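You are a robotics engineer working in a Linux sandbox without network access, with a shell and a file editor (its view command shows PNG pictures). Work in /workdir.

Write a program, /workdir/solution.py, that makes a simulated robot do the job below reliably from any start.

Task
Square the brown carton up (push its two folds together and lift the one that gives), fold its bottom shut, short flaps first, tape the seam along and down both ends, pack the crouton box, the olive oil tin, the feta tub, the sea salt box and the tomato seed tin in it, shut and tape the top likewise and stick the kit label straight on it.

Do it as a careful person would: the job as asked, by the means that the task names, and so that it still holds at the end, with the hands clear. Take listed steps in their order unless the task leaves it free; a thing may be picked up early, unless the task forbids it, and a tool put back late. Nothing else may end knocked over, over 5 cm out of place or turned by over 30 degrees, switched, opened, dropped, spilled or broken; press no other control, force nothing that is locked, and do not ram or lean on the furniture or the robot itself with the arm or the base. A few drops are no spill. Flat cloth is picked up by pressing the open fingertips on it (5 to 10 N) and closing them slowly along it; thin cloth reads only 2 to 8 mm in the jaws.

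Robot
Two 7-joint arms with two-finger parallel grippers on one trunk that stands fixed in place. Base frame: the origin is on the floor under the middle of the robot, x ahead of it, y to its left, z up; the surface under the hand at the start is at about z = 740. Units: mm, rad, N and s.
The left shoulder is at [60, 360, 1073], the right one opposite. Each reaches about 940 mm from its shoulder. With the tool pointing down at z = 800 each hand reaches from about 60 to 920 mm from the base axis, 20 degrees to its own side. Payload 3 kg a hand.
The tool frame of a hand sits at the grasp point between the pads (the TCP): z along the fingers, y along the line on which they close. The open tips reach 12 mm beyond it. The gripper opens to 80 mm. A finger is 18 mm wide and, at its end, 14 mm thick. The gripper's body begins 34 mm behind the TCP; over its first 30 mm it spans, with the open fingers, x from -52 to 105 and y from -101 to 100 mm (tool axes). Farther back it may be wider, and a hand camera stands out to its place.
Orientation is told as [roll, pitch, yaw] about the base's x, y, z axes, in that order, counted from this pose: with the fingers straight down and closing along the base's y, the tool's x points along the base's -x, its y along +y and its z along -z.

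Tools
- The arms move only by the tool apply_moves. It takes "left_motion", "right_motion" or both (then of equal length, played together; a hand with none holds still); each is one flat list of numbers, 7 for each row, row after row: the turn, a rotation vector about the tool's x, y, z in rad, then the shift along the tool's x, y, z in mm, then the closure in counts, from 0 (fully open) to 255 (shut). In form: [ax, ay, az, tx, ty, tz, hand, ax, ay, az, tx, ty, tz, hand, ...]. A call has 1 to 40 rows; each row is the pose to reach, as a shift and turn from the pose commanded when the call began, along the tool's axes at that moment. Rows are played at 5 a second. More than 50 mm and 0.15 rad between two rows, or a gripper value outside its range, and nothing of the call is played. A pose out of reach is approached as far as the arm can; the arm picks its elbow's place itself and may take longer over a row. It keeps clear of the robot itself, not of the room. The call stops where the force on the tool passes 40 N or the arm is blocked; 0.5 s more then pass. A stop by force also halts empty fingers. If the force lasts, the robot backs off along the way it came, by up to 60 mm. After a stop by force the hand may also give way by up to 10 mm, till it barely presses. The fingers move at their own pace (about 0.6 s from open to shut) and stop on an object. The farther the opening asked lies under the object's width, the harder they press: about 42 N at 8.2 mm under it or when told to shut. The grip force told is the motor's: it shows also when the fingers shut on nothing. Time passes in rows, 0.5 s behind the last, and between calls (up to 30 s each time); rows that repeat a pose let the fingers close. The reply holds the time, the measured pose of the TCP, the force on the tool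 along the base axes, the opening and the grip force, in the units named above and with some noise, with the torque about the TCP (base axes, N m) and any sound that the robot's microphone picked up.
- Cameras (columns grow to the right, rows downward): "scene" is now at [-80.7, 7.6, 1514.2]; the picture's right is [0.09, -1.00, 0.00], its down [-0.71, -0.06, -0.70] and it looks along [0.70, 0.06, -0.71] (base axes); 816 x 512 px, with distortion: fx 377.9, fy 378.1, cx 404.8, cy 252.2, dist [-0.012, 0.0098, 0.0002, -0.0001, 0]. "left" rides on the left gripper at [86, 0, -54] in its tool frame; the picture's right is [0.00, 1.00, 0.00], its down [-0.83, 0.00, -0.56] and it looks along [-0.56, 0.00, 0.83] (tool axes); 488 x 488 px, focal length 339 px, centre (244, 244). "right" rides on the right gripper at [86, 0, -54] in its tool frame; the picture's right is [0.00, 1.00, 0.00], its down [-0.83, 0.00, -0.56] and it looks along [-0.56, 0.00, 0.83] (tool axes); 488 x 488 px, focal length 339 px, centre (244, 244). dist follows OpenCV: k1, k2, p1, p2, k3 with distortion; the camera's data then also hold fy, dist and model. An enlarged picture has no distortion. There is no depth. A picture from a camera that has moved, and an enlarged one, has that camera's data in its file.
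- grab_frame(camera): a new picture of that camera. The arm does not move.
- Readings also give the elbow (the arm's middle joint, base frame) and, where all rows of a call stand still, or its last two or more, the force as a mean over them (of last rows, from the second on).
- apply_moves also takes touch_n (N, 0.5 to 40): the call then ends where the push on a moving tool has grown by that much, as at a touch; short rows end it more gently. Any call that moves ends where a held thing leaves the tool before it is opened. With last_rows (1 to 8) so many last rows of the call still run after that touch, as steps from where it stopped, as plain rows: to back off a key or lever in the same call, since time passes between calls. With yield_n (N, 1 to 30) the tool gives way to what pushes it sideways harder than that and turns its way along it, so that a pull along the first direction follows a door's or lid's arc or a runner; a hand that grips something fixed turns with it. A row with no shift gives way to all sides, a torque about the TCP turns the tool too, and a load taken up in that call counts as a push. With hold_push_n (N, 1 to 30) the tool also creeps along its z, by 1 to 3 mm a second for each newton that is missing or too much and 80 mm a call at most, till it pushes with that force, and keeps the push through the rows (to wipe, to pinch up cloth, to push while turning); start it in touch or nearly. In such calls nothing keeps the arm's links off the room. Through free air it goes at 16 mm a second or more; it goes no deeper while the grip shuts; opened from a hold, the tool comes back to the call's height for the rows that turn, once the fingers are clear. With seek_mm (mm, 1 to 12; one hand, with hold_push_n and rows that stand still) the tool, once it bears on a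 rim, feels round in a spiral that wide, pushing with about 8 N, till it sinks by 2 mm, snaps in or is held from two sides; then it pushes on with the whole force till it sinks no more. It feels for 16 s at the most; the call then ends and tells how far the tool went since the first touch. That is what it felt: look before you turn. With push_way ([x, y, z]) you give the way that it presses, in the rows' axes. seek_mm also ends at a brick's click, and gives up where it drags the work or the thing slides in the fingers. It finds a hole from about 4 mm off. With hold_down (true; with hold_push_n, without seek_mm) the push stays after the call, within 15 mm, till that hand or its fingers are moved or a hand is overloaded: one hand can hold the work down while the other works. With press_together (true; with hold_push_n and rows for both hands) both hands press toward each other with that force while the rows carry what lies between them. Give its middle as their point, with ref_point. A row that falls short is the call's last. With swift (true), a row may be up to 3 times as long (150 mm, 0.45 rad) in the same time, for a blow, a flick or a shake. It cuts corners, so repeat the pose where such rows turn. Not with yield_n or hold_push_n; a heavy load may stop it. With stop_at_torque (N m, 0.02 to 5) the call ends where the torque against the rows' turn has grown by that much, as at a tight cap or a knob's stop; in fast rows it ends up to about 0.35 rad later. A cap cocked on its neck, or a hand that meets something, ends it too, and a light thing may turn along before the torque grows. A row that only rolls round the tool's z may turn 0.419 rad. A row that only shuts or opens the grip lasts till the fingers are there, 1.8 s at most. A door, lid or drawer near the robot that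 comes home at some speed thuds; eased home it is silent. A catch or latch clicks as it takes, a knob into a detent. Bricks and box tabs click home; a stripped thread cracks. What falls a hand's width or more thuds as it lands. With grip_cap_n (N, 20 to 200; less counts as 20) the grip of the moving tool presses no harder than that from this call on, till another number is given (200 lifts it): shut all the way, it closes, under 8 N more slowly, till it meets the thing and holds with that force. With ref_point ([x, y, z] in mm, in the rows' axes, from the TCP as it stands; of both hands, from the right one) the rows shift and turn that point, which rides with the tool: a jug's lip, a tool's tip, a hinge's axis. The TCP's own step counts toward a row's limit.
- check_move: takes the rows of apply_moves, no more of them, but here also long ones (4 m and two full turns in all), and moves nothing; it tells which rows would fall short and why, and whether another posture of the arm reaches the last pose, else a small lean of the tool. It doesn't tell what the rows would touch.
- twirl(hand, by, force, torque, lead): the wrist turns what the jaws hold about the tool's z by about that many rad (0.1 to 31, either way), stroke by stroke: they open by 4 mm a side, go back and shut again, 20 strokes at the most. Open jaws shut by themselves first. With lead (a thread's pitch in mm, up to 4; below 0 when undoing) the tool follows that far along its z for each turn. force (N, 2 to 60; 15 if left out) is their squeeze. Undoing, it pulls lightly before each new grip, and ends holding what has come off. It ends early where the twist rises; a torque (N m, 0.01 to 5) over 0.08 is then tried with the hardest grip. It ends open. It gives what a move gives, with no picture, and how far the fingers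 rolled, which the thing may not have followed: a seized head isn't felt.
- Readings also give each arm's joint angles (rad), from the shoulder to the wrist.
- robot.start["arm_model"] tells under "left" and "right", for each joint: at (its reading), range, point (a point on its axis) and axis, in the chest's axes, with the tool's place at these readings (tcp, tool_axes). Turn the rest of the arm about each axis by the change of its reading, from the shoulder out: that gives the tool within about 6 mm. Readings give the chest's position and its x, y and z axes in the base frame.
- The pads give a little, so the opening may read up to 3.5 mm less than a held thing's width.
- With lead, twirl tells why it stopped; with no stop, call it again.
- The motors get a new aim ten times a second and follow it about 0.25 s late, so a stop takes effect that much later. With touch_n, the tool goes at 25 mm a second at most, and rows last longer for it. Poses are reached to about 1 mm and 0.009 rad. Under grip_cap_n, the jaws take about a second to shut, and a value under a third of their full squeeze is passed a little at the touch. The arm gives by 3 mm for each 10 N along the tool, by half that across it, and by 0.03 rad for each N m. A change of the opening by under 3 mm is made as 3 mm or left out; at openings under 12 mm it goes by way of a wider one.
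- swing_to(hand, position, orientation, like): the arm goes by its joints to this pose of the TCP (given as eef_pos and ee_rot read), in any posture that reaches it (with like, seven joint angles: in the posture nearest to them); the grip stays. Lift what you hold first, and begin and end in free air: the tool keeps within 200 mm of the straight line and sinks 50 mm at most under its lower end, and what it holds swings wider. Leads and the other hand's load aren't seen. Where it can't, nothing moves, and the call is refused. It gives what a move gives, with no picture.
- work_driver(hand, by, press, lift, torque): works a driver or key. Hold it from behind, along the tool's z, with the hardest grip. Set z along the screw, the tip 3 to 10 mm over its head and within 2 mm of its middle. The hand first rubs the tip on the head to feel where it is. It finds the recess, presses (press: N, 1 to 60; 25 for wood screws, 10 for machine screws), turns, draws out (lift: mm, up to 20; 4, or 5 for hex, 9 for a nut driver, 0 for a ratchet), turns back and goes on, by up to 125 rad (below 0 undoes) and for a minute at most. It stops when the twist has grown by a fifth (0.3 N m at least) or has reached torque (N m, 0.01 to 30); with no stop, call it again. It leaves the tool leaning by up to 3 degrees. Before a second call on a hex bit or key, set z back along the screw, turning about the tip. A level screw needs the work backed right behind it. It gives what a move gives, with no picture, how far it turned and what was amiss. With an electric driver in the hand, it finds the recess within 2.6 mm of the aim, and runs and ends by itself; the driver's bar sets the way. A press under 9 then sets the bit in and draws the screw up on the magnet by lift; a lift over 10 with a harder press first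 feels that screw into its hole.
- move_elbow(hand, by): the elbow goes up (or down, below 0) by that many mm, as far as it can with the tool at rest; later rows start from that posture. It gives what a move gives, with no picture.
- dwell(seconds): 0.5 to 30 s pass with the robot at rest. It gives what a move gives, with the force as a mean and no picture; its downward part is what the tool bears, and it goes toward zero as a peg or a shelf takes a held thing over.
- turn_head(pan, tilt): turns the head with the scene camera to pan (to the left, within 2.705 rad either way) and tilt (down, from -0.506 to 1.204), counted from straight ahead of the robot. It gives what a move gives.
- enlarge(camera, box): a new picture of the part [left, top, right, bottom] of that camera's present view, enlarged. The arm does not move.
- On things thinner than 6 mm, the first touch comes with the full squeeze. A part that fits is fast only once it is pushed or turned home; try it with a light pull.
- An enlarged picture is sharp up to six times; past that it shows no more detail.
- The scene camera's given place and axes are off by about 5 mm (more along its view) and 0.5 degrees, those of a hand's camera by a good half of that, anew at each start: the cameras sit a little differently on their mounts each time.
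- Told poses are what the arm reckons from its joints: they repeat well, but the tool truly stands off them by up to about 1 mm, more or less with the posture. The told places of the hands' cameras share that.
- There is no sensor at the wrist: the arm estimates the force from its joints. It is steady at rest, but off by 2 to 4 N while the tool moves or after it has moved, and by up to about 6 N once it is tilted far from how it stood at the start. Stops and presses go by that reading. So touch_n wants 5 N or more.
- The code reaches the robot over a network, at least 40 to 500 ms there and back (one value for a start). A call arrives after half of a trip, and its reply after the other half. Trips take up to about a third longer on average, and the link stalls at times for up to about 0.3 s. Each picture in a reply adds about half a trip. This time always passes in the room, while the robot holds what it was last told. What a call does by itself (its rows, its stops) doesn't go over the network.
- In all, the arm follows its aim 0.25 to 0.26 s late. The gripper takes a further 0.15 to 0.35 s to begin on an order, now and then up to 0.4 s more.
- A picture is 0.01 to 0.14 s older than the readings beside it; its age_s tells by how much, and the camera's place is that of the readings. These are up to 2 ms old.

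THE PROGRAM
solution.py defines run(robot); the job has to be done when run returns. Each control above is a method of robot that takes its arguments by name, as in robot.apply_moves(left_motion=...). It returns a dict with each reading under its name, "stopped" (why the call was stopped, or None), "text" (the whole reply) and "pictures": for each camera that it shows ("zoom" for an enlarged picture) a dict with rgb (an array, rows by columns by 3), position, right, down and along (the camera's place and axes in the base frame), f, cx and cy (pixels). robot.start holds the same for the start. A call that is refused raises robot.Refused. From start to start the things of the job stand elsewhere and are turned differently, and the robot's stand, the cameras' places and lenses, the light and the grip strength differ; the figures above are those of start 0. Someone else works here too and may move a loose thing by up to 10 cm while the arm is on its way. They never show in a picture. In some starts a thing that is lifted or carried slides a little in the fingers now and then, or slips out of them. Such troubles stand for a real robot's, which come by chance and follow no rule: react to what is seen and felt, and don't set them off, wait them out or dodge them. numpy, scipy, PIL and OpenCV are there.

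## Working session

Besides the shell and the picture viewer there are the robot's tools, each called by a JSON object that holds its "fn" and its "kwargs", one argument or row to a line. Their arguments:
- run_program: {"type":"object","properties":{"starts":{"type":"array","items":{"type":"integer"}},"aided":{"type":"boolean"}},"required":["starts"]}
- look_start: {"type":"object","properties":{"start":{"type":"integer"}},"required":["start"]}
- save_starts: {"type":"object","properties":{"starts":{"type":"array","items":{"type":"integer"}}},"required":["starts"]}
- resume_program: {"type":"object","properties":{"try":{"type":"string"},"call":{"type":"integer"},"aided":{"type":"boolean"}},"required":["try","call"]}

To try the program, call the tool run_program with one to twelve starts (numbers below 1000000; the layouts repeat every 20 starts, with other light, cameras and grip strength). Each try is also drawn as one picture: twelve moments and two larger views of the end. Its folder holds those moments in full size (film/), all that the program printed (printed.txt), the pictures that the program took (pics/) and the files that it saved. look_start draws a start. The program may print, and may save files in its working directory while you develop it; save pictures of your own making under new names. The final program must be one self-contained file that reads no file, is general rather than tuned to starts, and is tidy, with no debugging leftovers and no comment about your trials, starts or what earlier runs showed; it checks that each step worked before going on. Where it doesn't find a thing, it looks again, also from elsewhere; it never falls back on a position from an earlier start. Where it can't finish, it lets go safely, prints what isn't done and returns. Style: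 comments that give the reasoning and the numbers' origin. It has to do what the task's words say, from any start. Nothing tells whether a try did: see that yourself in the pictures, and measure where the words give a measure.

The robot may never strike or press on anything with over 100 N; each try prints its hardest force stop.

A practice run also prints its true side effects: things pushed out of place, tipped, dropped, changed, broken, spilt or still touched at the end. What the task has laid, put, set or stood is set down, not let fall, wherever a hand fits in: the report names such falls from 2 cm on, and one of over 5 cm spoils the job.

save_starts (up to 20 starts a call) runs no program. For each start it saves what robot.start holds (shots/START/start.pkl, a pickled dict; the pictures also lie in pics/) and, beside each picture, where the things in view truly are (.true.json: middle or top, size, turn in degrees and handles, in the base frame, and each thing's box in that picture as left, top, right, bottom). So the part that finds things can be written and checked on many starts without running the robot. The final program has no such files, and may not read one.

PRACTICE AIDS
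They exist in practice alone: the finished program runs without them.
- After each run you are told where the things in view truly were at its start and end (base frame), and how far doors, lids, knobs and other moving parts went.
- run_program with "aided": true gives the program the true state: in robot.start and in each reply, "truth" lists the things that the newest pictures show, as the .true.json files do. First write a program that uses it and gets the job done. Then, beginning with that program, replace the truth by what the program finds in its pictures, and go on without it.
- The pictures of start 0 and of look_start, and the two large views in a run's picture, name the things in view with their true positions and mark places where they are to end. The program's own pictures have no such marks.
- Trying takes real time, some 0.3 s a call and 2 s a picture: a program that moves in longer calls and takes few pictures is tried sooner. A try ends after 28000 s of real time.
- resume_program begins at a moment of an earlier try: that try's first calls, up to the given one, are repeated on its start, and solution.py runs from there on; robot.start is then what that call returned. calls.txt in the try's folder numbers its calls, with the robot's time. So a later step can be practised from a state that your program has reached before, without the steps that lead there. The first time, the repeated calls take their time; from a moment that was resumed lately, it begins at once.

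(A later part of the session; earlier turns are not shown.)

{"fn": "run_program", "kwargs": {
  "starts": [0,4,6,7,10,11,12,13,14,15],
  "aided": true
}}

```text
start 0: the program ran to its end; ended at 1063 s after 672 calls; force stops 0; side effects: sea salt box was let fall 2 cm into its place; picture: runs/077_start0/film.png
truly, at the start (base frame, mm): brown carton middle [610.0, 75.0, 742.0], turned -96.0 degrees; crouton box middle [492.0, 321.0, 760.0], turned -22.0 degrees; brown carton inside top [565.0, 80.0, 828.0], turned -96.0 degrees; olive oil tin middle [587.0, 469.0, 756.0], turned -142.0 degrees; feta tub middle [619.0, 351.0, 758.0], turned -16.0 degrees; sea salt box middle [459.0, 484.0, 756.0], turned -13.0 degrees; tomato seed tin middle [615.0, -459.0, 751.0], turned -80.0 degrees; kit label middle [745.0, 386.0, 815.0], turned -123.0 degrees; brown carton back bottom flap middle [499.0, -84.0, 752.0], turned to 0.0 degrees (shut 90.0, open 0.0); brown carton right bottom flap middle [499.0, -120.0, 745.0], turned to -0.0 degrees (shut 90.0, open 0.0); brown carton back wall middle [592.0, -94.0, 752.0], turned to 178.0 degrees (shut 90.0, open 0.0); brown carton front bottom flap middle [516.0, 85.0, 742.0], turned to 0.0 degrees (shut 90.0, open 0.0); brown carton left bottom flap middle [524.0, 119.0, 749.0], turned to 0.0 degrees (shut 90.0, open 0.0); folded green t-shirt middle [566.0, 685.0, 771.0], turned -89.0 degrees; brown carton left wall middle [613.0, 110.0, 749.0], turned to 2.0 degrees (shut 90.0, open 0.0); brown carton back top flap middle [686.0, -103.0, 752.0], turned to 0.0 degrees (shut 90.0, open 0.0)
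truly, at the end (base frame, mm): brown carton middle [691.0, 42.0, 792.0], turned -68.0 degrees; kit label middle [572.0, -16.0, 845.0], turned -158.0 degrees; planter pot middle [569.0, -595.0, 769.0], turned -90.0 degrees; folded green t-shirt middle [566.0, 685.0, 771.0], turned -89.0 degrees; planter pot middle [569.0, -681.0, 769.0], turned -90.0 degrees; folded green t-shirt middle [569.0, 690.0, 750.0], turned -91.0 degrees; planter pot middle [569.0, -767.0, 769.0], turned -90.0 degrees; chive seedling middle [694.0, -608.0, 794.0], turned -90.0 degrees
truly, parts that move: brown carton back bottom flap turns from 90 (shut) to 0 (open) degrees: 0 at the start, 0 to 90.3 on the way, 90 at the end; brown carton right bottom flap turns from 90 (shut) to 0 (open) degrees: -0 at the start, -0 to 100.9 on the way, 89.7 at the end; brown carton back wall turns from 90 (shut) to 0 (open) degrees: 178 at the start, 45 to 178 on the way, 90.1 at the end; brown carton front bottom flap turns from 90 (shut) to 0 (open) degrees: 0 at the start, -0.2 to 90.3 on the way, 90 at the end; brown carton left bottom flap turns from 90 (shut) to 0 (open) degrees: 0 at the start, 0 to 101.4 on the way, 89.7 at the end; brown carton left wall turns from 90 (shut) to 0 (open) degrees: 2 at the start, 2 to 135 on the way, 89.9 at the end; brown carton back top flap turns from 90 (shut) to 0 (open) degrees: 0 at the start, -0.2 to 90.3 on the way, 90.2 at the end; brown carton right wall turns from 90 (shut) to 0 (open) degrees: 2 at the start, 2 to 135 on the way, 89.9 at the end
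ALL DONE
calls 672 refused 0 t 1062.6 wall 1603

start 4: the program ran to its end; ended at 757 s after 454 calls; force stops 0; side effects: none; picture: runs/077_start4/film.png
truly, at the start (base frame, mm): crouton box middle [308.0, 208.0, 760.0], turned 171.0 degrees; brown carton inside top [374.0, 5.0, 828.0], turned -90.0 degrees; olive oil tin middle [323.0, 390.0, 756.0], turned 52.0 degrees; feta tub middle [449.0, 220.0, 758.0], turned -157.0 degrees; sea salt box middle [461.0, 337.0, 756.0], turned -136.0 degrees; tomato seed tin middle [303.0, -574.0, 751.0], turned -4.0 degrees; kit label middle [554.0, 250.0, 815.0], turned -90.0 degrees; leaflet middle [793.0, -110.0, 873.0], turned -90.0 degrees; brown carton back top flap middle [513.0, -165.0, 752.0], turned to 0.0 degrees (shut 90.0, open 0.0); label feeder middle [580.0, 250.0, 777.0], turned -90.0 degrees; brown carton back wall middle [419.0, -165.0, 752.0], turned to 178.0 degrees (shut 90.0, open 0.0); brown carton front top flap middle [513.0, 5.0, 742.0], turned to 0.0 degrees (shut 90.0, open 0.0); brown carton left top flap middle [509.0, 40.0, 749.0], turned to 0.0 degrees (shut 90.0, open 0.0); brown carton left wall middle [419.0, 40.0, 749.0], turned to 2.0 degrees (shut 90.0, open 0.0); green tape gun middle [448.0, -406.0, 769.0], turned 2.0 degrees; brown carton back bottom flap middle [325.0, -165.0, 752.0], turned to 0.0 degrees (shut 90.0, open 0.0)
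truly, at the end (base frame, mm): brown carton middle [469.0, -85.0, 876.0], turned -74.0 degrees; crouton box middle [308.0, 208.0, 760.0], turned 171.0 degrees; brown carton inside top [552.0, -60.0, 921.0], turned -74.0 degrees; olive oil tin middle [323.0, 390.0, 756.0], turned 52.0 degrees; feta tub middle [449.0, 220.0, 758.0], turned -157.0 degrees; sea salt box middle [461.0, 337.0, 756.0], turned -136.0 degrees; kit label middle [554.0, 250.0, 815.0], turned -90.0 degrees; brown carton right bottom flap middle [572.0, -134.0, 923.0], turned to 90.0 degrees (shut 90.0, open 0.0); brown carton left bottom flap middle [531.0, 18.0, 923.0], turned to 90.0 degrees (shut 90.0, open 0.0); brown carton right wall middle [586.0, -175.0, 876.0], turned to 91.8 degrees (shut 90.0, open 0.0); brown carton left wall middle [518.0, 59.0, 876.0], turned to 91.8 degrees (shut 90.0, open 0.0); brown carton front bottom flap middle [510.0, -73.0, 927.0], turned to 90.2 degrees (shut 90.0, open 0.0); brown carton back bottom flap middle [593.0, -43.0, 927.0], turned to 90.3 degrees (shut 90.0, open 0.0); brown carton back wall middle [634.0, -31.0, 876.0], turned to 88.2 degrees (shut 90.0, open 0.0); brown carton right top flap middle [585.0, -175.0, 787.0], turned to -0.0 degrees (shut 90.0, open 0.0); brown carton left top flap middle [518.0, 59.0, 787.0], turned to 0.0 degrees (shut 90.0, open 0.0)
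truly, parts that move: brown carton back top flap turns from 90 (shut) to 0 (open) degrees: 0 at the start, 0 to 1.5 on the way, 1.1 at the end; brown carton back wall turns from 90 (shut) to 0 (open) degrees: 178 at the start, 45 to 178 on the way, 88.2 at the end; brown carton front top flap turns from 90 (shut) to 0 (open) degrees: 0 at the start, -1.2 to 0.8 on the way, 0.2 at the end; brown carton left top flap turns from 90 (shut) to 0 (open) degrees: 0 at the start, 0 to 0 on the way, 0 at the end; brown carton left wall turns from 90 (shut) to 0 (open) degrees: 2 at the start, 2 to 135 on the way, 91.8 at the end; brown carton back bottom flap turns from 90 (shut) to 0 (open) degrees: 0 at the start, -0.5 to 90.3 on the way, 90.3 at the end; brown carton right wall turns from 90 (shut) to 0 (open) degrees: 2 at the start, 2 to 135 on the way, 91.8 at the end; brown carton right top flap turns from 90 (shut) to 0 (open) degrees: -0 at the start, -0 to -0 on the way, -0 at the end
FAILED in tape_bottom call 453 Unfinished('the tape does not hold all along') ['attempt:1612', 'tape_bottom:2187', 'tape:2183']
calls 454 refused 0 t 755.4 wall 1253

start 6: the program ran to its end; ended at 1293 s after 752 calls; force stops 0; side effects: none; picture: runs/077_start6/film.png
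truly, at the start (base frame, mm): brown carton middle [439.0, 71.0, 742.0], turned -76.0 degrees; crouton box middle [488.0, 268.0, 760.0], turned 18.0 degrees; brown carton inside top [395.0, 61.0, 828.0], turned -76.0 degrees; olive oil tin middle [455.0, 385.0, 756.0], turned 98.0 degrees; feta tub middle [560.0, 428.0, 758.0], turned 161.0 degrees; sea salt box middle [661.0, 156.0, 756.0], turned -101.0 degrees; tomato seed tin middle [422.0, -479.0, 751.0], turned -116.0 degrees; kit label middle [695.0, 320.0, 815.0], turned -115.0 degrees; brown carton back top flap middle [570.0, -72.0, 752.0], turned to 0.0 degrees (shut 90.0, open 0.0); brown carton back wall middle [478.0, -94.0, 752.0], turned to 178.0 degrees (shut 90.0, open 0.0); brown carton back bottom flap middle [387.0, -116.0, 752.0], turned to 0.0 degrees (shut 90.0, open 0.0); brown carton front top flap middle [530.0, 93.0, 742.0], turned to 0.0 degrees (shut 90.0, open 0.0); green tape gun middle [564.0, -299.0, 769.0], turned -20.0 degrees; brown carton left top flap middle [518.0, 126.0, 749.0], turned to 0.0 degrees (shut 90.0, open 0.0); brown carton left wall middle [430.0, 105.0, 749.0], turned to 2.0 degrees (shut 90.0, open 0.0); folded green t-shirt middle [516.0, 635.0, 771.0], turned -89.0 degrees
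truly, at the end (base frame, mm): brown carton middle [626.0, 44.0, 792.0], turned -64.0 degrees; kit label middle [515.0, -19.0, 845.0], turned -153.0 degrees; folded green t-shirt middle [516.0, 635.0, 771.0], turned -89.0 degrees; planter pot middle [519.0, -645.0, 769.0], turned -90.0 degrees; folded green t-shirt middle [519.0, 639.0, 750.0], turned -91.0 degrees; planter pot middle [519.0, -731.0, 769.0], turned -90.0 degrees; chive seedling middle [644.0, -658.0, 794.0], turned -90.0 degrees; basil seedling middle [644.0, -730.0, 791.0], turned -90.0 degrees
truly, parts that move: brown carton back top flap turns from 90 (shut) to 0 (open) degrees: 0 at the start, -0.2 to 90.3 on the way, 90.1 at the end; brown carton back wall turns from 90 (shut) to 0 (open) degrees: 178 at the start, 45 to 178 on the way, 90.1 at the end; brown carton back bottom flap turns from 90 (shut) to 0 (open) degrees: 0 at the start, -0.4 to 90.3 on the way, 90 at the end; brown carton front top flap turns from 90 (shut) to 0 (open) degrees: 0 at the start, -1.1 to 90.3 on the way, 90.1 at the end; brown carton left top flap turns from 90 (shut) to 0 (open) degrees: 0 at the start, 0 to 100.9 on the way, 89.9 at the end; brown carton left wall turns from 90 (shut) to 0 (open) degrees: 2 at the start, 2 to 135 on the way, 89.9 at the end; brown carton right bottom flap turns from 90 (shut) to 0 (open) degrees: -0 at the start, -0 to 99.1 on the way, 89.7 at the end; brown carton right wall turns from 90 (shut) to 0 (open) degrees: 2 at the start, 2 to 135 on the way, 89.9 at the end
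ALL DONE
calls 752 refused 0 t 1293.3 wall 1845

start 7: the program ran to its end; ended at 764 s after 454 calls; force stops 0; side effects: sea salt box was let fall 3 cm into its place; picture: runs/077_start7/film.png
truly, at the start (base frame, mm): brown carton middle [460.0, 118.0, 742.0], turned -65.0 degrees; crouton box middle [435.0, 322.0, 760.0], turned 87.0 degrees; brown carton inside top [420.0, 99.0, 828.0], turned -65.0 degrees; olive oil tin middle [555.0, 365.0, 756.0], turned 139.0 degrees; feta tub middle [640.0, 493.0, 758.0], turned -170.0 degrees; sea salt box middle [410.0, 568.0, 756.0], turned 32.0 degrees; tomato seed tin middle [560.0, -419.0, 751.0], turned 141.0 degrees; kit label middle [695.0, 339.0, 815.0], turned -71.0 degrees; brown carton back wall middle [532.0, -36.0, 752.0], turned to 178.0 degrees (shut 90.0, open 0.0); brown carton back top flap middle [617.0, 4.0, 752.0], turned to 0.0 degrees (shut 90.0, open 0.0); brown carton back bottom flap middle [448.0, -76.0, 752.0], turned to 0.0 degrees (shut 90.0, open 0.0); green tape gun middle [562.0, -214.0, 769.0], turned -11.0 degrees; brown carton front top flap middle [545.0, 158.0, 742.0], turned to 0.0 degrees (shut 90.0, open 0.0); brown carton left wall middle [445.0, 149.0, 749.0], turned to 2.0 degrees (shut 90.0, open 0.0); brown carton front bottom flap middle [375.0, 78.0, 742.0], turned to 0.0 degrees (shut 90.0, open 0.0); brown carton left top flap middle [526.0, 188.0, 749.0], turned to 0.0 degrees (shut 90.0, open 0.0)
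truly, at the end (base frame, mm): brown carton middle [649.0, 97.0, 792.0], turned -65.0 degrees; crouton box middle [558.0, 153.0, 767.0], turned -154.0 degrees; brown carton inside top [571.0, 60.0, 748.0], turned -65.0 degrees; olive oil tin middle [632.0, -11.0, 763.0], turned -156.0 degrees; feta tub middle [595.0, 71.0, 762.0], turned -155.0 degrees; sea salt box middle [598.0, 73.0, 796.0], turned 24.0 degrees; tomato seed tin middle [560.0, -419.0, 751.0], turned 141.0 degrees; kit label middle [695.0, 339.0, 815.0], turned -71.0 degrees; brown carton front top flap middle [649.0, 97.0, 886.0], turned to 0.3 degrees (shut 90.0, open 0.0); brown carton back top flap middle [492.0, 24.0, 886.0], turned to 0.5 degrees (shut 90.0, open 0.0); brown carton right top flap middle [622.0, -50.0, 882.0], turned to -0.0 degrees (shut 90.0, open 0.0); brown carton left top flap middle [519.0, 171.0, 882.0], turned to 0.0 degrees (shut 90.0, open 0.0); brown carton back wall middle [492.0, 24.0, 792.0], turned to 90.0 degrees (shut 90.0, open 0.0); brown carton right wall middle [622.0, -50.0, 792.0], turned to 90.0 degrees (shut 90.0, open 0.0); brown carton left wall middle [519.0, 171.0, 792.0], turned to 90.0 degrees (shut 90.0, open 0.0); brown carton front bottom flap middle [610.0, 79.0, 742.0], turned to 90.1 degrees (shut 90.0, open 0.0)
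truly, parts that move: brown carton back wall turns from 90 (shut) to 0 (open) degrees: 178 at the start, 45 to 178 on the way, 90 at the end; brown carton back top flap turns from 90 (shut) to 0 (open) degrees: 0 at the start, 0 to 2.3 on the way, 0.5 at the end; brown carton back bottom flap turns from 90 (shut) to 0 (open) degrees: 0 at the start, 0 to 90.3 on the way, 90.1 at the end; brown carton front top flap turns from 90 (shut) to 0 (open) degrees: 0 at the start, -1.5 to 0.6 on the way, 0.3 at the end; brown carton left wall turns from 90 (shut) to 0 (open) degrees: 2 at the start, 2 to 135 on the way, 90 at the end; brown carton front bottom flap turns from 90 (shut) to 0 (open) degrees: 0 at the start, -0.4 to 90.3 on the way, 90.1 at the end; brown carton left top flap turns from 90 (shut) to 0 (open) degrees: 0 at the start, 0 to 0 on the way, 0 at the end; brown carton left bottom flap turns from 90 (shut) to 0 (open) degrees: 0 at the start, -0.2 to 99.7 on the way, 89.9 at the end
FAILED in pack call 453 Unfinished('the sea salt box stands too high in the carton') ['attempt:1612', 'pack:2309', 'attempt:1612', 'put_in:2302']
calls 454 refused 0 t 762.8 wall 1112

start 10: the program ran to its end; ended at 623 s after 369 calls; force stops 0; side effects: kit gun is still touched; picture: runs/077_start10/film.png
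truly, at the start (base frame, mm): brown carton middle [741.0, -154.0, 742.0], turned -90.0 degrees; crouton box middle [746.0, 221.0, 760.0], turned -165.0 degrees; brown carton inside top [696.0, -155.0, 828.0], turned -90.0 degrees; olive oil tin middle [519.0, 145.0, 756.0], turned -6.0 degrees; feta tub middle [544.0, -26.0, 758.0], turned -50.0 degrees; sea salt box middle [631.0, 261.0, 756.0], turned 43.0 degrees; tomato seed tin middle [497.0, -309.0, 751.0], turned 132.0 degrees; kit label middle [774.0, 77.0, 815.0], turned -104.0 degrees; brown carton back bottom flap middle [648.0, -325.0, 752.0], turned to 0.0 degrees (shut 90.0, open 0.0); brown carton right bottom flap middle [652.0, -360.0, 745.0], turned to -0.0 degrees (shut 90.0, open 0.0); brown carton front bottom flap middle [647.0, -155.0, 742.0], turned to 0.0 degrees (shut 90.0, open 0.0); brown carton left bottom flap middle [651.0, -120.0, 749.0], turned to 0.0 degrees (shut 90.0, open 0.0); folded green t-shirt middle [616.0, 435.0, 771.0], turned -89.0 degrees; brown carton back wall middle [742.0, -324.0, 752.0], turned to 178.0 degrees (shut 90.0, open 0.0); label feeder middle [799.0, 71.0, 777.0], turned -104.0 degrees; folded green t-shirt middle [619.0, 440.0, 750.0], turned -91.0 degrees
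truly, at the end (base frame, mm): brown carton middle [488.0, -181.0, 876.0], turned -73.0 degrees; crouton box middle [746.0, 221.0, 760.0], turned -165.0 degrees; brown carton inside top [571.0, -156.0, 921.0], turned -73.0 degrees; olive oil tin middle [519.0, 145.0, 756.0], turned -6.0 degrees; feta tub middle [520.0, 249.0, 758.0], turned -51.0 degrees; sea salt box middle [631.0, 261.0, 756.0], turned 43.0 degrees; tomato seed tin middle [521.0, -511.0, 751.0], turned 72.0 degrees; kit label middle [774.0, 77.0, 815.0], turned -104.0 degrees; green tape gun middle [553.0, -102.0, 1095.0], turned -107.0 degrees; brown carton left bottom flap middle [548.0, -80.0, 923.0], turned to 90.0 degrees (shut 90.0, open 0.0); brown carton front bottom flap middle [529.0, -168.0, 927.0], turned to 90.3 degrees (shut 90.0, open 0.0); brown carton back bottom flap middle [613.0, -143.0, 927.0], turned to 90.3 degrees (shut 90.0, open 0.0); brown carton right bottom flap middle [594.0, -231.0, 923.0], turned to 90.0 degrees (shut 90.0, open 0.0); brown carton left wall middle [536.0, -39.0, 876.0], turned to 89.9 degrees (shut 90.0, open 0.0); brown carton right wall middle [606.0, -272.0, 876.0], turned to 89.9 degrees (shut 90.0, open 0.0); brown carton left top flap middle [536.0, -39.0, 787.0], turned to 0.0 degrees (shut 90.0, open 0.0)
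truly, parts that move: brown carton back bottom flap turns from 90 (shut) to 0 (open) degrees: 0 at the start, -0.6 to 90.3 on the way, 90.3 at the end; brown carton right bottom flap turns from 90 (shut) to 0 (open) degrees: -0 at the start, -0.1 to 100.3 on the way, 90 at the end; brown carton front bottom flap turns from 90 (shut) to 0 (open) degrees: 0 at the start, -0.4 to 90.3 on the way, 90.3 at the end; brown carton left bottom flap turns from 90 (shut) to 0 (open) degrees: 0 at the start, 0 to 101 on the way, 90 at the end; brown carton back wall turns from 90 (shut) to 0 (open) degrees: 178 at the start, 45 to 178 on the way, 90.1 at the end; brown carton left wall turns from 90 (shut) to 0 (open) degrees: 2 at the start, 2 to 135 on the way, 89.9 at the end; brown carton left top flap turns from 90 (shut) to 0 (open) degrees: 0 at the start, 0 to 0 on the way, 0 at the end; brown carton front top flap turns from 90 (shut) to 0 (open) degrees: 0 at the start, -2.4 to 0 on the way, -0.5 at the end
FAILED in tape_bottom call 368 Unfinished('out of reach') ['attempt:1612', 'tape_bottom:2187', 'tape:2177', 'attempt:1616']
calls 369 refused 0 t 622.5 wall 1061

start 11: the program ran to its end; ended at 1146 s after 695 calls; force stops 0; side effects: none; picture: runs/077_start11/film.png
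truly, at the start (base frame, mm): brown carton middle [419.0, 105.0, 742.0], turned -90.0 degrees; crouton box middle [413.0, 291.0, 760.0], turned 168.0 degrees; brown carton inside top [374.0, 105.0, 828.0], turned -90.0 degrees; olive oil tin middle [321.0, 483.0, 756.0], turned -131.0 degrees; feta tub middle [496.0, 473.0, 758.0], turned -54.0 degrees; sea salt box middle [609.0, 171.0, 756.0], turned 27.0 degrees; tomato seed tin middle [381.0, -463.0, 751.0], turned 57.0 degrees; kit label middle [554.0, 350.0, 815.0], turned -90.0 degrees; label feeder middle [580.0, 350.0, 777.0], turned -90.0 degrees; leaflet middle [793.0, -10.0, 873.0], turned -90.0 degrees; folded green t-shirt middle [416.0, 685.0, 771.0], turned -89.0 degrees; folded green t-shirt middle [419.0, 689.0, 750.0], turned -91.0 degrees; brown carton back top flap middle [513.0, -65.0, 752.0], turned to 0.0 degrees (shut 90.0, open 0.0); brown carton front top flap middle [513.0, 105.0, 742.0], turned to 0.0 degrees (shut 90.0, open 0.0); brown carton left top flap middle [509.0, 140.0, 749.0], turned to 0.0 degrees (shut 90.0, open 0.0); brown carton left wall middle [419.0, 140.0, 749.0], turned to 2.0 degrees (shut 90.0, open 0.0)
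truly, at the end (base frame, mm): brown carton middle [608.0, -14.0, 792.0], turned -64.0 degrees; kit label middle [497.0, -76.0, 845.0], turned -154.0 degrees; planter pot middle [419.0, -595.0, 769.0], turned -90.0 degrees; chive seedling middle [544.0, -608.0, 794.0], turned -90.0 degrees; folded green t-shirt middle [416.0, 685.0, 771.0], turned -89.0 degrees; planter pot middle [419.0, -681.0, 769.0], turned -90.0 degrees; basil seedling middle [544.0, -680.0, 791.0], turned -90.0 degrees; folded green t-shirt middle [419.0, 689.0, 750.0], turned -91.0 degrees; planter pot middle [419.0, -767.0, 769.0], turned -90.0 degrees; purple basil seedling middle [544.0, -752.0, 791.0], turned -90.0 degrees; seedling holder middle [544.0, -680.0, 754.0], turned -90.0 degrees; green tape gun middle [449.0, -306.0, 769.0], turned 2.0 degrees; label feeder middle [580.0, 350.0, 777.0], turned -90.0 degrees
truly, parts that move: brown carton back top flap turns from 90 (shut) to 0 (open) degrees: 0 at the start, -0.3 to 90.3 on the way, 90.1 at the end; brown carton front top flap turns from 90 (shut) to 0 (open) degrees: 0 at the start, -1.8 to 90.3 on the way, 90.1 at the end; brown carton left top flap turns from 90 (shut) to 0 (open) degrees: 0 at the start, 0 to 98.5 on the way, 89.9 at the end; brown carton left wall turns from 90 (shut) to 0 (open) degrees: 2 at the start, 2 to 135 on the way, 90 at the end; brown carton left bottom flap turns from 90 (shut) to 0 (open) degrees: 0 at the start, -0.2 to 99.3 on the way, 89.7 at the end; brown carton right wall turns from 90 (shut) to 0 (open) degrees: 2 at the start, 2 to 135 on the way, 90 at the end; brown carton right top flap turns from 90 (shut) to 0 (open) degrees: -0 at the start, -0 to 99.3 on the way, 89.9 at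 the end; brown carton back wall turns from 90 (shut) to 0 (open) degrees: 178 at the start, 45 to 178 on the way, 90 at the end
ALL DONE
calls 674 refused 21 t 1146.2 wall 1707

start 12: the program ran to its end; ended at 1148 s after 705 calls; force stops 1, the hardest at 40 N; side effects: none; picture: runs/077_start12/film.png
truly, at the start (base frame, mm): brown carton middle [619.0, 55.0, 742.0], turned -90.0 degrees; crouton box middle [534.0, 260.0, 760.0], turned 0.0 degrees; brown carton inside top [574.0, 55.0, 828.0], turned -90.0 degrees; olive oil tin middle [655.0, 313.0, 756.0], turned -93.0 degrees; feta tub middle [575.0, 447.0, 758.0], turned -165.0 degrees; sea salt box middle [730.0, 203.0, 756.0], turned -1.0 degrees; tomato seed tin middle [470.0, -521.0, 751.0], turned 21.0 degrees; kit label middle [754.0, 300.0, 815.0], turned -90.0 degrees; brown carton back wall middle [619.0, -115.0, 752.0], turned to 178.0 degrees (shut 90.0, open 0.0); brown carton back top flap middle [713.0, -115.0, 752.0], turned to 0.0 degrees (shut 90.0, open 0.0); brown carton back bottom flap middle [525.0, -115.0, 752.0], turned to 0.0 degrees (shut 90.0, open 0.0); brown carton right bottom flap middle [529.0, -150.0, 745.0], turned to -0.0 degrees (shut 90.0, open 0.0); green tape gun middle [648.0, -356.0, 769.0], turned 2.0 degrees; brown carton front top flap middle [713.0, 55.0, 742.0], turned to 0.0 degrees (shut 90.0, open 0.0); brown carton left wall middle [619.0, 90.0, 749.0], turned to 2.0 degrees (shut 90.0, open 0.0); brown carton front bottom flap middle [525.0, 55.0, 742.0], turned to 0.0 degrees (shut 90.0, open 0.0)
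truly, at the end (base frame, mm): brown carton middle [686.0, 27.0, 792.0], turned -64.0 degrees; kit label middle [572.0, -36.0, 845.0], turned -153.0 degrees; folded green t-shirt middle [616.0, 635.0, 771.0], turned -89.0 degrees; planter pot middle [619.0, -645.0, 769.0], turned -90.0 degrees; folded green t-shirt middle [619.0, 640.0, 750.0], turned -91.0 degrees
truly, parts that move: brown carton back wall turns from 90 (shut) to 0 (open) degrees: 178 at the start, 45 to 178 on the way, 90.1 at the end; brown carton back top flap turns from 90 (shut) to 0 (open) degrees: 0 at the start, -0.1 to 90.3 on the way, 90.1 at the end; brown carton back bottom flap turns from 90 (shut) to 0 (open) degrees: 0 at the start, -0.5 to 90.3 on the way, 90 at the end; brown carton right bottom flap turns from 90 (shut) to 0 (open) degrees: -0 at the start, -0 to 102.3 on the way, 89.7 at the end; brown carton front top flap turns from 90 (shut) to 0 (open) degrees: 0 at the start, -1.7 to 90.3 on the way, 90.1 at the end; brown carton left wall turns from 90 (shut) to 0 (open) degrees: 2 at the start, 2 to 135 on the way, 89.9 at the end; brown carton front bottom flap turns from 90 (shut) to 0 (open) degrees: 0 at the start, -0.3 to 90.3 on the way, 90 at the end; brown carton left bottom flap turns from 90 (shut) to 0 (open) degrees: 0 at the start, -0.1 to 99 on the way, 89.7 at the end
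ALL DONE
calls 705 refused 0 t 1147.7 wall 1699

start 13: the program ran to its end; ended at 635 s after 365 calls; force stops 0; side effects: kit gun is still touched; picture: runs/077_start13/film.png
truly, at the start (base frame, mm): brown carton middle [469.0, 5.0, 742.0], turned -90.0 degrees; crouton box middle [374.0, 187.0, 760.0], turned 36.0 degrees; brown carton inside top [424.0, 5.0, 828.0], turned -90.0 degrees; olive oil tin middle [361.0, 344.0, 756.0], turned -58.0 degrees; feta tub middle [463.0, 369.0, 758.0], turned -172.0 degrees; sea salt box middle [513.0, 194.0, 756.0], turned 99.0 degrees; tomato seed tin middle [400.0, -553.0, 751.0], turned 172.0 degrees; kit label middle [604.0, 250.0, 815.0], turned -90.0 degrees; label feeder middle [630.0, 250.0, 777.0], turned -90.0 degrees; brown carton back wall middle [469.0, -165.0, 752.0], turned to 178.0 degrees (shut 90.0, open 0.0); brown carton left wall middle [469.0, 40.0, 749.0], turned to 2.0 degrees (shut 90.0, open 0.0); brown carton back top flap middle [563.0, -165.0, 752.0], turned to 0.0 degrees (shut 90.0, open 0.0); brown carton front top flap middle [563.0, 5.0, 742.0], turned to 0.0 degrees (shut 90.0, open 0.0); brown carton back bottom flap middle [375.0, -165.0, 752.0], turned to 0.0 degrees (shut 90.0, open 0.0); brown carton left top flap middle [559.0, 40.0, 749.0], turned to 0.0 degrees (shut 90.0, open 0.0); brown carton front bottom flap middle [375.0, 5.0, 742.0], turned to 0.0 degrees (shut 90.0, open 0.0)
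truly, at the end (base frame, mm): brown carton middle [502.0, -185.0, 876.0], turned -69.0 degrees; crouton box middle [575.0, 387.0, 760.0], turned 66.0 degrees; brown carton inside top [583.0, -154.0, 921.0], turned -69.0 degrees; olive oil tin middle [361.0, 344.0, 756.0], turned -58.0 degrees; feta tub middle [463.0, 369.0, 758.0], turned -172.0 degrees; sea salt box middle [513.0, 194.0, 756.0], turned 99.0 degrees; tomato seed tin middle [400.0, -553.0, 751.0], turned 172.0 degrees; kit label middle [604.0, 250.0, 815.0], turned -90.0 degrees; green tape gun middle [510.0, 38.0, 1070.0], turned -69.0 degrees; brown carton back bottom flap middle [624.0, -138.0, 927.0], turned to 90.3 degrees (shut 90.0, open 0.0); brown carton right bottom flap middle [612.0, -227.0, 923.0], turned to 90.0 degrees (shut 90.0, open 0.0); brown carton front bottom flap middle [543.0, -170.0, 927.0], turned to 90.2 degrees (shut 90.0, open 0.0); brown carton left bottom flap middle [555.0, -80.0, 923.0], turned to 90.0 degrees (shut 90.0, open 0.0); brown carton right wall middle [628.0, -267.0, 876.0], turned to 89.9 degrees (shut 90.0, open 0.0); brown carton left wall middle [539.0, -40.0, 876.0], turned to 89.9 degrees (shut 90.0, open 0.0); leaflet middle [843.0, -110.0, 873.0], turned -90.0 degrees
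truly, parts that move: brown carton back wall turns from 90 (shut) to 0 (open) degrees: 178 at the start, 45 to 178 on the way, 90.1 at the end; brown carton left wall turns from 90 (shut) to 0 (open) degrees: 2 at the start, 2 to 135 on the way, 89.9 at the end; brown carton back top flap turns from 90 (shut) to 0 (open) degrees: 0 at the start, 0 to 0.2 on the way, 0.2 at the end; brown carton front top flap turns from 90 (shut) to 0 (open) degrees: 0 at the start, -1.3 to 1.4 on the way, 0 at the end; brown carton back bottom flap turns from 90 (shut) to 0 (open) degrees: 0 at the start, 0 to 90.3 on the way, 90.3 at the end; brown carton left top flap turns from 90 (shut) to 0 (open) degrees: 0 at the start, -0.1 to 0 on the way, -0.1 at the end; brown carton front bottom flap turns from 90 (shut) to 0 (open) degrees: 0 at the start, -0.2 to 90.3 on the way, 90.2 at the end; brown carton right wall turns from 90 (shut) to 0 (open) degrees: 2 at the start, 2 to 135 on the way, 89.9 at the end
FAILED in tape_bottom call 355 Unfinished('out of reach') ['attempt:1612', 'tape_bottom:2187', 'tape:2177', 'attempt:1616']
calls 356 refused 9 t 634.3 wall 1064

start 14: the program ran to its end; ended at 632 s after 373 calls; force stops 0; side effects: none; picture: runs/077_start14/film.png
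truly, at the start (base frame, mm): crouton box middle [441.0, 299.0, 760.0], turned -103.0 degrees; brown carton inside top [389.0, 59.0, 828.0], turned -88.0 degrees; olive oil tin middle [365.0, 485.0, 756.0], turned 16.0 degrees; feta tub middle [673.0, 104.0, 758.0], turned -51.0 degrees; sea salt box middle [501.0, 472.0, 756.0], turned 175.0 degrees; tomato seed tin middle [386.0, -515.0, 751.0], turned 0.0 degrees; kit label middle [580.0, 367.0, 815.0], turned -98.0 degrees; brown carton back top flap middle [535.0, -105.0, 752.0], turned to 0.0 degrees (shut 90.0, open 0.0); brown carton back wall middle [441.0, -109.0, 752.0], turned to 178.0 degrees (shut 90.0, open 0.0); green tape gun middle [493.0, -307.0, 769.0], turned -10.0 degrees; brown carton back bottom flap middle [347.0, -113.0, 752.0], turned to 0.0 degrees (shut 90.0, open 0.0); brown carton front top flap middle [528.0, 65.0, 742.0], turned to 0.0 degrees (shut 90.0, open 0.0); label feeder middle [606.0, 363.0, 777.0], turned -98.0 degrees; brown carton left top flap middle [522.0, 100.0, 749.0], turned to 0.0 degrees (shut 90.0, open 0.0); brown carton left wall middle [432.0, 96.0, 749.0], turned to 2.0 degrees (shut 90.0, open 0.0); brown carton front bottom flap middle [340.0, 57.0, 742.0], turned to 0.0 degrees (shut 90.0, open 0.0)
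truly, at the end (base frame, mm): brown carton middle [650.0, -27.0, 792.0], turned -65.0 degrees; crouton box middle [491.0, 350.0, 760.0], turned -103.0 degrees; olive oil tin middle [365.0, 485.0, 756.0], turned 16.0 degrees; feta tub middle [643.0, 178.0, 758.0], turned -52.0 degrees; sea salt box middle [501.0, 472.0, 756.0], turned 175.0 degrees; tomato seed tin middle [386.0, -515.0, 751.0], turned 0.0 degrees; kit label middle [580.0, 367.0, 815.0], turned -98.0 degrees; label feeder middle [606.0, 363.0, 777.0], turned -98.0 degrees; folded green t-shirt middle [466.0, 685.0, 771.0], turned -89.0 degrees; brown carton left top flap middle [518.0, 50.0, 882.0], turned to 0.0 degrees (shut 90.0, open 0.0); folded green t-shirt middle [469.0, 690.0, 750.0], turned -91.0 degrees; brown carton left wall middle [518.0, 50.0, 792.0], turned to 91.7 degrees (shut 90.0, open 0.0); planter pot middle [469.0, -595.0, 769.0], turned -90.0 degrees; planter pot middle [469.0, -681.0, 769.0], turned -90.0 degrees; chive seedling middle [594.0, -608.0, 794.0], turned -90.0 degrees; brown carton left bottom flap middle [536.0, 10.0, 746.0], turned to 89.9 degrees (shut 90.0, open 0.0)
truly, parts that move: brown carton back top flap turns from 90 (shut) to 0 (open) degrees: 0 at the start, 0 to 2.5 on the way, 1.2 at the end; brown carton back wall turns from 90 (shut) to 0 (open) degrees: 178 at the start, 45 to 178 on the way, 88.3 at the end; brown carton back bottom flap turns from 90 (shut) to 0 (open) degrees: 0 at the start, -0.6 to 90.3 on the way, 90.2 at the end; brown carton front top flap turns from 90 (shut) to 0 (open) degrees: 0 at the start, -2 to 0.3 on the way, 0.3 at the end; brown carton left top flap turns from 90 (shut) to 0 (open) degrees: 0 at the start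, 0 to 0 on the way, 0 at the end; brown carton left wall turns from 90 (shut) to 0 (open) degrees: 2 at the start, 2 to 135 on the way, 91.7 at the end; brown carton front bottom flap turns from 90 (shut) to 0 (open) degrees: 0 at the start, 0 to 90.3 on the way, 90.1 at the end; brown carton right wall turns from 90 (shut) to 0 (open) degrees: 2 at the start, 2 to 135 on the way, 91.7 at the end
FAILED in pack call 371 Unfinished('cannot pick up the crouton box') ['attempt:1612', 'pack:2309', 'attempt:1612', 'put_in:2294', 'pick:1833']
calls 372 refused 1 t 630.1 wall 990

start 15: the program ran to its end; ended at 421 s after 220 calls; force stops 0; side effects: none; picture: runs/077_start15/film.png
truly, at the start (base frame, mm): brown carton middle [531.0, 33.0, 742.0], turned -67.0 degrees; crouton box middle [490.0, 248.0, 760.0], turned -46.0 degrees; brown carton inside top [490.0, 16.0, 828.0], turned -67.0 degrees; olive oil tin middle [479.0, 348.0, 756.0], turned 0.0 degrees; feta tub middle [601.0, 359.0, 758.0], turned -175.0 degrees; sea salt box middle [460.0, 438.0, 756.0], turned -67.0 degrees; tomato seed tin middle [452.0, -467.0, 751.0], turned 76.0 degrees; kit label middle [732.0, 285.0, 815.0], turned -69.0 degrees; label feeder middle [756.0, 295.0, 777.0], turned -69.0 degrees; brown carton left bottom flap middle [435.0, 30.0, 749.0], turned to 0.0 degrees (shut 90.0, open 0.0); brown carton front bottom flap middle [445.0, -4.0, 742.0], turned to 0.0 degrees (shut 90.0, open 0.0); brown carton left top flap middle [600.0, 101.0, 749.0], turned to 0.0 degrees (shut 90.0, open 0.0); brown carton back bottom flap middle [512.0, -160.0, 752.0], turned to 0.0 degrees (shut 90.0, open 0.0); folded green t-shirt middle [566.0, 635.0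, 771.0], turned -89.0 degrees; brown carton left wall middle [517.0, 65.0, 749.0], turned to 2.0 degrees (shut 90.0, open 0.0); folded green t-shirt middle [569.0, 640.0, 750.0], turned -91.0 degrees
truly, at the end (base frame, mm): brown carton middle [452.0, -88.0, 876.0], turned -68.0 degrees; crouton box middle [490.0, 248.0, 760.0], turned -46.0 degrees; olive oil tin middle [479.0, 348.0, 756.0], turned 0.0 degrees; feta tub middle [601.0, 359.0, 758.0], turned -175.0 degrees; sea salt box middle [460.0, 438.0, 756.0], turned -67.0 degrees; tomato seed tin middle [452.0, -467.0, 751.0], turned 76.0 degrees; brown carton front bottom flap middle [483.0, -75.0, 954.0], turned to 50.9 degrees (shut 90.0, open 0.0); brown carton left wall middle [487.0, 58.0, 876.0], turned to 90.1 degrees (shut 90.0, open 0.0); brown carton right bottom flap middle [562.0, -128.0, 925.0], turned to 87.5 degrees (shut 90.0, open 0.0); brown carton left bottom flap middle [503.0, 18.0, 925.0], turned to 87.2 degrees (shut 90.0, open 0.0); brown carton right wall middle [578.0, -168.0, 876.0], turned to 90.1 degrees (shut 90.0, open 0.0); brown carton front top flap middle [452.0, -88.0, 783.0], turned to -0.5 degrees (shut 90.0, open 0.0); brown carton back bottom flap middle [584.0, -34.0, 957.0], turned to 47.0 degrees (shut 90.0, open 0.0); brown carton left top flap middle [487.0, 58.0, 787.0], turned to 0.0 degrees (shut 90.0, open 0.0); brown carton right top flap middle [578.0, -168.0, 787.0], turned to -0.0 degrees (shut 90.0, open 0.0); brown carton back wall middle [613.0, -22.0, 876.0], turned to 89.9 degrees (shut 90.0, open 0.0)
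truly, parts that move: brown carton left bottom flap turns from 90 (shut) to 0 (open) degrees: 0 at the start, -0.3 to 101 on the way, 87.2 at the end; brown carton front bottom flap turns from 90 (shut) to 0 (open) degrees: 0 at the start, -0.1 to 90.3 on the way, 50.9 at the end; brown carton left top flap turns from 90 (shut) to 0 (open) degrees: 0 at the start, 0 to 0 on the way, 0 at the end; brown carton back bottom flap turns from 90 (shut) to 0 (open) degrees: 0 at the start, 0 to 90.3 on the way, 47 at the end; brown carton left wall turns from 90 (shut) to 0 (open) degrees: 2 at the start, 2 to 135 on the way, 90.1 at the end; brown carton right bottom flap turns from 90 (shut) to 0 (open) degrees: -0 at the start, -0 to 100.6 on the way, 87.5 at the end; brown carton right wall turns from 90 (shut) to 0 (open) degrees: 2 at the start, 2 to 135 on the way, 90.1 at the end; brown carton back wall turns from 90 (shut) to 0 (open) degrees: 178 at the start, 45 to 178 on the way, 89.9 at the end
FAILED in tape_bottom call 219 Unfinished('cannot find the tape gun') ['attempt:1612', 'tape_bottom:2187', 'tape:2177', 'attempt:1612', 'lay_tape:2101', 'take_gun:2050', 'find_again:1661', 'search:1654']
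calls 220 refused 0 t 418.0 wall 679
```

```bash
cd /workdir
for s in 4 10 13 15; do echo == $s; grep -E "^# (wall |taped|AGAIN|gun grip|-[0-9]+ |plan)" runs/077_start$s/log.txt | cut -c1-170 | head -24; done
```

```text
== 4
# plan [459 -80 -8] 43  [550 -60 15] 8  [530 -120 20] 13  [510 -60 30] 17  flat 419 -80 -0
# gun grip 0.5 0.3 -0.0 q0.60
# wall -129.0 -45.0 F 5 -7 -2 T -0.9 0.4 0.2 | -2 -2 23 1 False
# wall 132.5 -14.0 F 4 3 -1 T 0.6 0.6 0.1 | 1 2 16 1 False
# wall 131.0 -35.0 F 4 2 -3 T 0.6 0.4 0.1 | 1 1 16 1 False
# wall 125.0 -56.0 F 3 9 1 T 0.9 0.4 0.0 | 2 -2 15 0 False
# -40 125.0 -56.0 F 3 8 -1 T 1.1 0.6 -0.1 | 1 -2 15 0 True
# taped 1.00 1.00 0.67 0.60 0.41 0.00
# gun grip 0.9 0.1 -0.4 q0.62
# wall -129.0 -45.0 F 2 -6 -4 T -1.0 0.1 -0.1 | -3 0 21 1 False
# wall 132.5 -14.0 F 5 3 -1 T 0.5 0.7 -0.0 | -1 2 15 1 False
# wall 131.0 -35.0 F 4 4 0 T 0.6 0.6 0.0 | -0 1 14 1 False
# wall 125.0 -56.0 F 4 10 3 T 0.9 0.6 -0.1 | 1 -3 14 0 False
# -40 125.0 -56.0 F 3 10 -3 T 1.0 0.2 -0.2 | 0 -3 14 0 True
# taped 1.00 1.00 0.67 0.60 0.41 0.00
# gun grip 0.8 0.4 -0.3 q0.59
# wall -129.0 -45.0 F 3 -5 -3 T -0.9 0.3 0.0 | -2 -2 20 1 False
# wall 132.5 -14.0 F 2 3 -3 T 0.5 0.4 -0.2 | 1 1 15 1 False
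# wall 131.0 -35.0 F 6 5 -3 T 0.6 0.3 -0.1 | 1 0 15 1 False
# wall 125.0 -56.0 F 3 8 -1 T 0.9 0.4 0.1 | 2 -3 14 0 False
# -40 125.0 -56.0 F 4 7 -2 T 1.1 0.7 -0.1 | 1 -3 14 0 True
# taped 1.00 1.00 0.67 0.61 0.41 0.00
== 10
# plan [622 -200 0] 268 {'feta tub', 'tomato seed tin'} [570 -160 15] 11  [570 -120 15] 8  [590 -160 30] 16  flat 742 -240 0
# gun grip 1.4 0.4 -0.3 q0.66
# wall -127.0 -45.0 F 0 -5 -2 T -0.8 0.1 0.1 | -0 1 16 1 False
# AGAIN lay_tape out of reach ['lay_tape:2139', 'move:425']
# gun grip -0.2 -0.9 -0.4 q0.67
# wall -129.0 -45.0 F 1 -5 -3 T -0.5 -0.1 -0.1 | -0 0 19 1 False
# AGAIN lay_tape out of reach ['lay_tape:2142', 'move:425']
# gun grip -0.2 0.4 0.0 q0.67
# wall -129.0 -45.0 F 0 -4 -3 T -0.7 0.1 0.0 | 0 -1 18 1 False
# AGAIN lay_tape out of reach ['lay_tape:2139', 'move:425']
# gun grip 0.4 0.2 0.1 q0.64
# wall -129.0 -45.0 F -1 -4 -2 T -0.6 0.0 -0.1 | 1 -0 19 1 False
# AGAIN lay_tape out of reach ['lay_tape:2139', 'move:425']
# gun grip 0.0 0.2 0.0 q0.66
# wall -127.0 -45.0 F 0 -6 -1 T -0.8 0.1 0.0 | 1 0 19 1 False
# AGAIN lay_tape out of reach ['lay_tape:2142', 'move:425']
== 13
# plan [470 -80 0] 100 {'crouton box'} [570 -120 20] 7  [570 -120 20] 7  [530 -120 40] 9  flat 470 -80 0
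# gun grip -0.1 -0.1 -0.9 q0.63
# wall -129.0 -45.0 F 1 -6 -1 T -0.4 0.0 0.2 | -1 0 21 1 False
# AGAIN lay_tape out of reach ['lay_tape:2142', 'move:425']
# gun grip -0.4 0.2 0.1 q0.65
# wall -129.0 -45.0 F 0 -7 -3 T -0.4 0.0 0.1 | 0 -1 18 1 False
# AGAIN lay_tape out of reach ['lay_tape:2142', 'move:425']
# gun grip -0.3 0.3 0.2 q0.64
# wall -129.0 -45.0 F 1 -7 -3 T -0.3 -0.2 0.4 | -0 -1 19 1 False
# AGAIN lay_tape out of reach ['lay_tape:2142', 'move:425']
# gun grip -20.9 -3.5 -2.9 q0.37
# AGAIN lay_tape the gun does not sit right in the jaws ['lay_tape:2107']
# gun grip 0.7 -0.0 -4.4 q0.63
# wall -127.0 -45.0 F 3 -6 -4 T -0.6 -0.2 0.0 | 1 -1 19 1 False
# AGAIN lay_tape out of reach ['lay_tape:2144', 'go:1630', 'travel:503', 'move:425']
== 15
# plan [506 -86 8] 53  [530 -60 20] 12  [590 -20 30] 19  [530 -60 40] 5  flat 566 -46 23
# AGAIN lay_tape (right hand): the held thing left the tool ['lay_tape:2102', 'come_to_carton:1718', 'go:1630', 'travel:498', '<genexpr>:498', 'swing:480']
```

```bash
cd /workdir && sed -n '2139p;2142p;2144p' runs/077_start10/solution.py | cut -c1-150; for s in 10 13; do n=$(grep -n AGAIN runs/077_start$s/log.txt | head -1 | cut -d: -f1); sed -n "$((n-9)),$((n))p" runs/077_start$s/log.txt | sed 's/<attempt<tape<tape_bottom<attempt//' | cut -c1-200; done; grep -E "^# (wall 1|-[0-9]+ |taped)" runs/077_start{0,6,7,11,12,14}/log.txt | awk '{printf "%s %s %s rip%s %s| ", substr($1,10,8),$3,$4,$(NF-1),($2=="taped"?$5"\n":"")}' | cut -c1-230
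```

```text
    arms.move(right=[gun(112, top, 5)])
    arms.move(right=[gun(112, 24, 5)] + [gun(112, 24, angle) for angle in np.linspace(5, -58, 9)])
    job.go(left=holds)
# corner -105.0 9.5 F 0 -1 4 T 0.3 -0.0 -0.1 | 0 -0 17 3 False
# top -105.0 9.5 F 0 -1 4 T 0.3 -0.0 -0.1 | 0 -0 17 3 False
221 move<lay_tape t373.8 l:551 -82 943 F 0 0 17 o64 r:585 -223 1112 F -1 -2 6 o22 heard: rip, rip
222 move<nudge<lay_tape t375.0 l:550 -82 948 F -0 0 -1 o64 r:585 -223 1112 F -0 -1 6 o22
223 move<ease<lay_tape t376.8 l:520 23 1058 F 0 -1 -2 o64 r:585 -223 1112 F 0 -1 6 o22
224 swing<travel<go<stand_by<lay_tape t379.2 l:512 353 900 F 0 -1 -0 o64 r:585 -224 1112 F 0 0 5 o22
225 swing<travel<go<stand_by<lay_tape t381.4 l:380 540 1100 F 2 0 -1 o64 r:585 -224 1112 F 0 0 5 o22
226 move<travel<go<stand_by<lay_tape t382.9 l:381 540 1100 F 1 0 -1 o80 r:585 -224 1112 F 1 1 5 o22
227 move<lay_tape t385.7 l:381 540 1100 F 0 0 -2 o80 r:554 -114 1112 F 0 -1 5 o22 heard: rip, rip
# AGAIN lay_tape out of reach ['lay_tape:2139', 'move:425']
188 move<lay_tape t344.9 l:543 -44 942 F 1 -0 20 o64 r:592 -180 1113 F 2 1 3 o22 heard: rip, rip
189 move<nudge<lay_tape t346.2 l:543 -43 946 F 1 1 0 o64 r:592 -180 1113 F 2 0 4 o22
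190 move<ease<lay_tape t348.0 l:500 58 1057 F 0 -2 0 o64 r:592 -180 1113 F 2 -2 4 o22
191 swing<travel<go<stand_by<lay_tape t350.2 l:492 378 886 F -0 -1 -2 o64 r:592 -180 1113 F 4 -2 5 o22
192 swing<travel<go<stand_by<lay_tape t352.5 l:380 540 1100 F -1 -0 -1 o64 r:592 -180 1113 F 2 -1 4 o22
193 move<travel<go<stand_by<lay_tape t354.0 l:380 540 1100 F -0 -0 -1 o80 r:592 -180 1113 F 2 -1 3 o22
194 move<lay_tape t357.3 l:380 540 1100 F -1 -0 -1 o80 r:542 -57 1113 F 3 -2 2 o22 heard: rip, rip
# end 112.0 9.5 F 2 -3 2 T 0.6 -0.1 0.3 | -1 0 -1 7 False
195 move<lay_tape t360.3 l:380 540 1100 F -0 -0 -1 o80 r:532 -27 1133 F 1 -1 -3 o22
# AGAIN lay_tape out of reach ['lay_tape:2142', 'move:425']
start0/l 129.5 -14.0 rip1 | start0/l 129.5 -35.0 rip1 | start0/l 125.0 -56.0 rip0 | start0/l 125.0 -56.0 rip0 | start0/l 1.00 1.00 rip0.56 0.75
| start0/l 131.0 -14.0 rip1 | start0/l 131.0 -35.0 rip1 | start0/l 131.0 -56.0 rip1 | start0/l 131.0 -56.0 rip1 | start0/l 1.00 1.00 rip0.55 1.00
| start6/l 131.0 -14.0 rip1 | start6/l 131.0 -35.0 rip1 | start6/l 125.0 -56.0 rip0 | start6/l 125.0 -56.0 rip0 | start6/l 1.00 1.00 rip0.61 0.83
| start6/l 131.0 -14.0 rip1 | start6/l 129.5 -35.0 rip1 | start6/l 129.5 -56.0 rip1 | start6/l 129.5 -56.0 rip1 | start6/l 1.00 1.00 rip0.57 1.00
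| start7/l 131.0 -14.0 rip1 | start7/l 129.5 -35.0 rip1 | start7/l 125.0 -56.0 rip0 | start7/l 125.0 -56.0 rip0 | start7/l 1.00 1.00 rip0.52 0.75
| start11/ 132.5 -14.0 rip1 | start11/ 134.0 -35.0 rip1 | start11/ 125.0 -56.0 rip0 | start11/ 125.0 -56.0 rip0 | start11/ 1.00 1.00 rip0.63 0.75
| start11/ 131.0 -14.0 rip1 | start11/ 129.5 -35.0 rip1 | start11/ 131.0 -56.0 rip1 | start11/ 131.0 -56.0 rip1 | start11/ 1.00 1.00 rip0.65 1.00
| start12/ 129.5 -14.0 rip1 | start12/ 131.0 -35.0 rip1 | start12/ 125.0 -56.0 rip0 | start12/ 125.0 -56.0 rip0 | start12/ 1.00 1.00 rip0.53 0.75
| start12/ 129.5 -14.0 rip1 | start12/ 128.0 -35.0 rip1 | start12/ 128.0 -56.0 rip1 | start12/ 128.0 -56.0 rip1 | start12/ 1.00 1.00 rip0.54 1.00
| start14/ 132.5 -14.0 rip1 | start14/ 132.5 -35.0 rip1 | start14/ 125.0 -56.0 rip0 | start14/ 125.0 -56.0 rip0 | start14/ 1.00 1.00 rip0.53 0.75
| 
```

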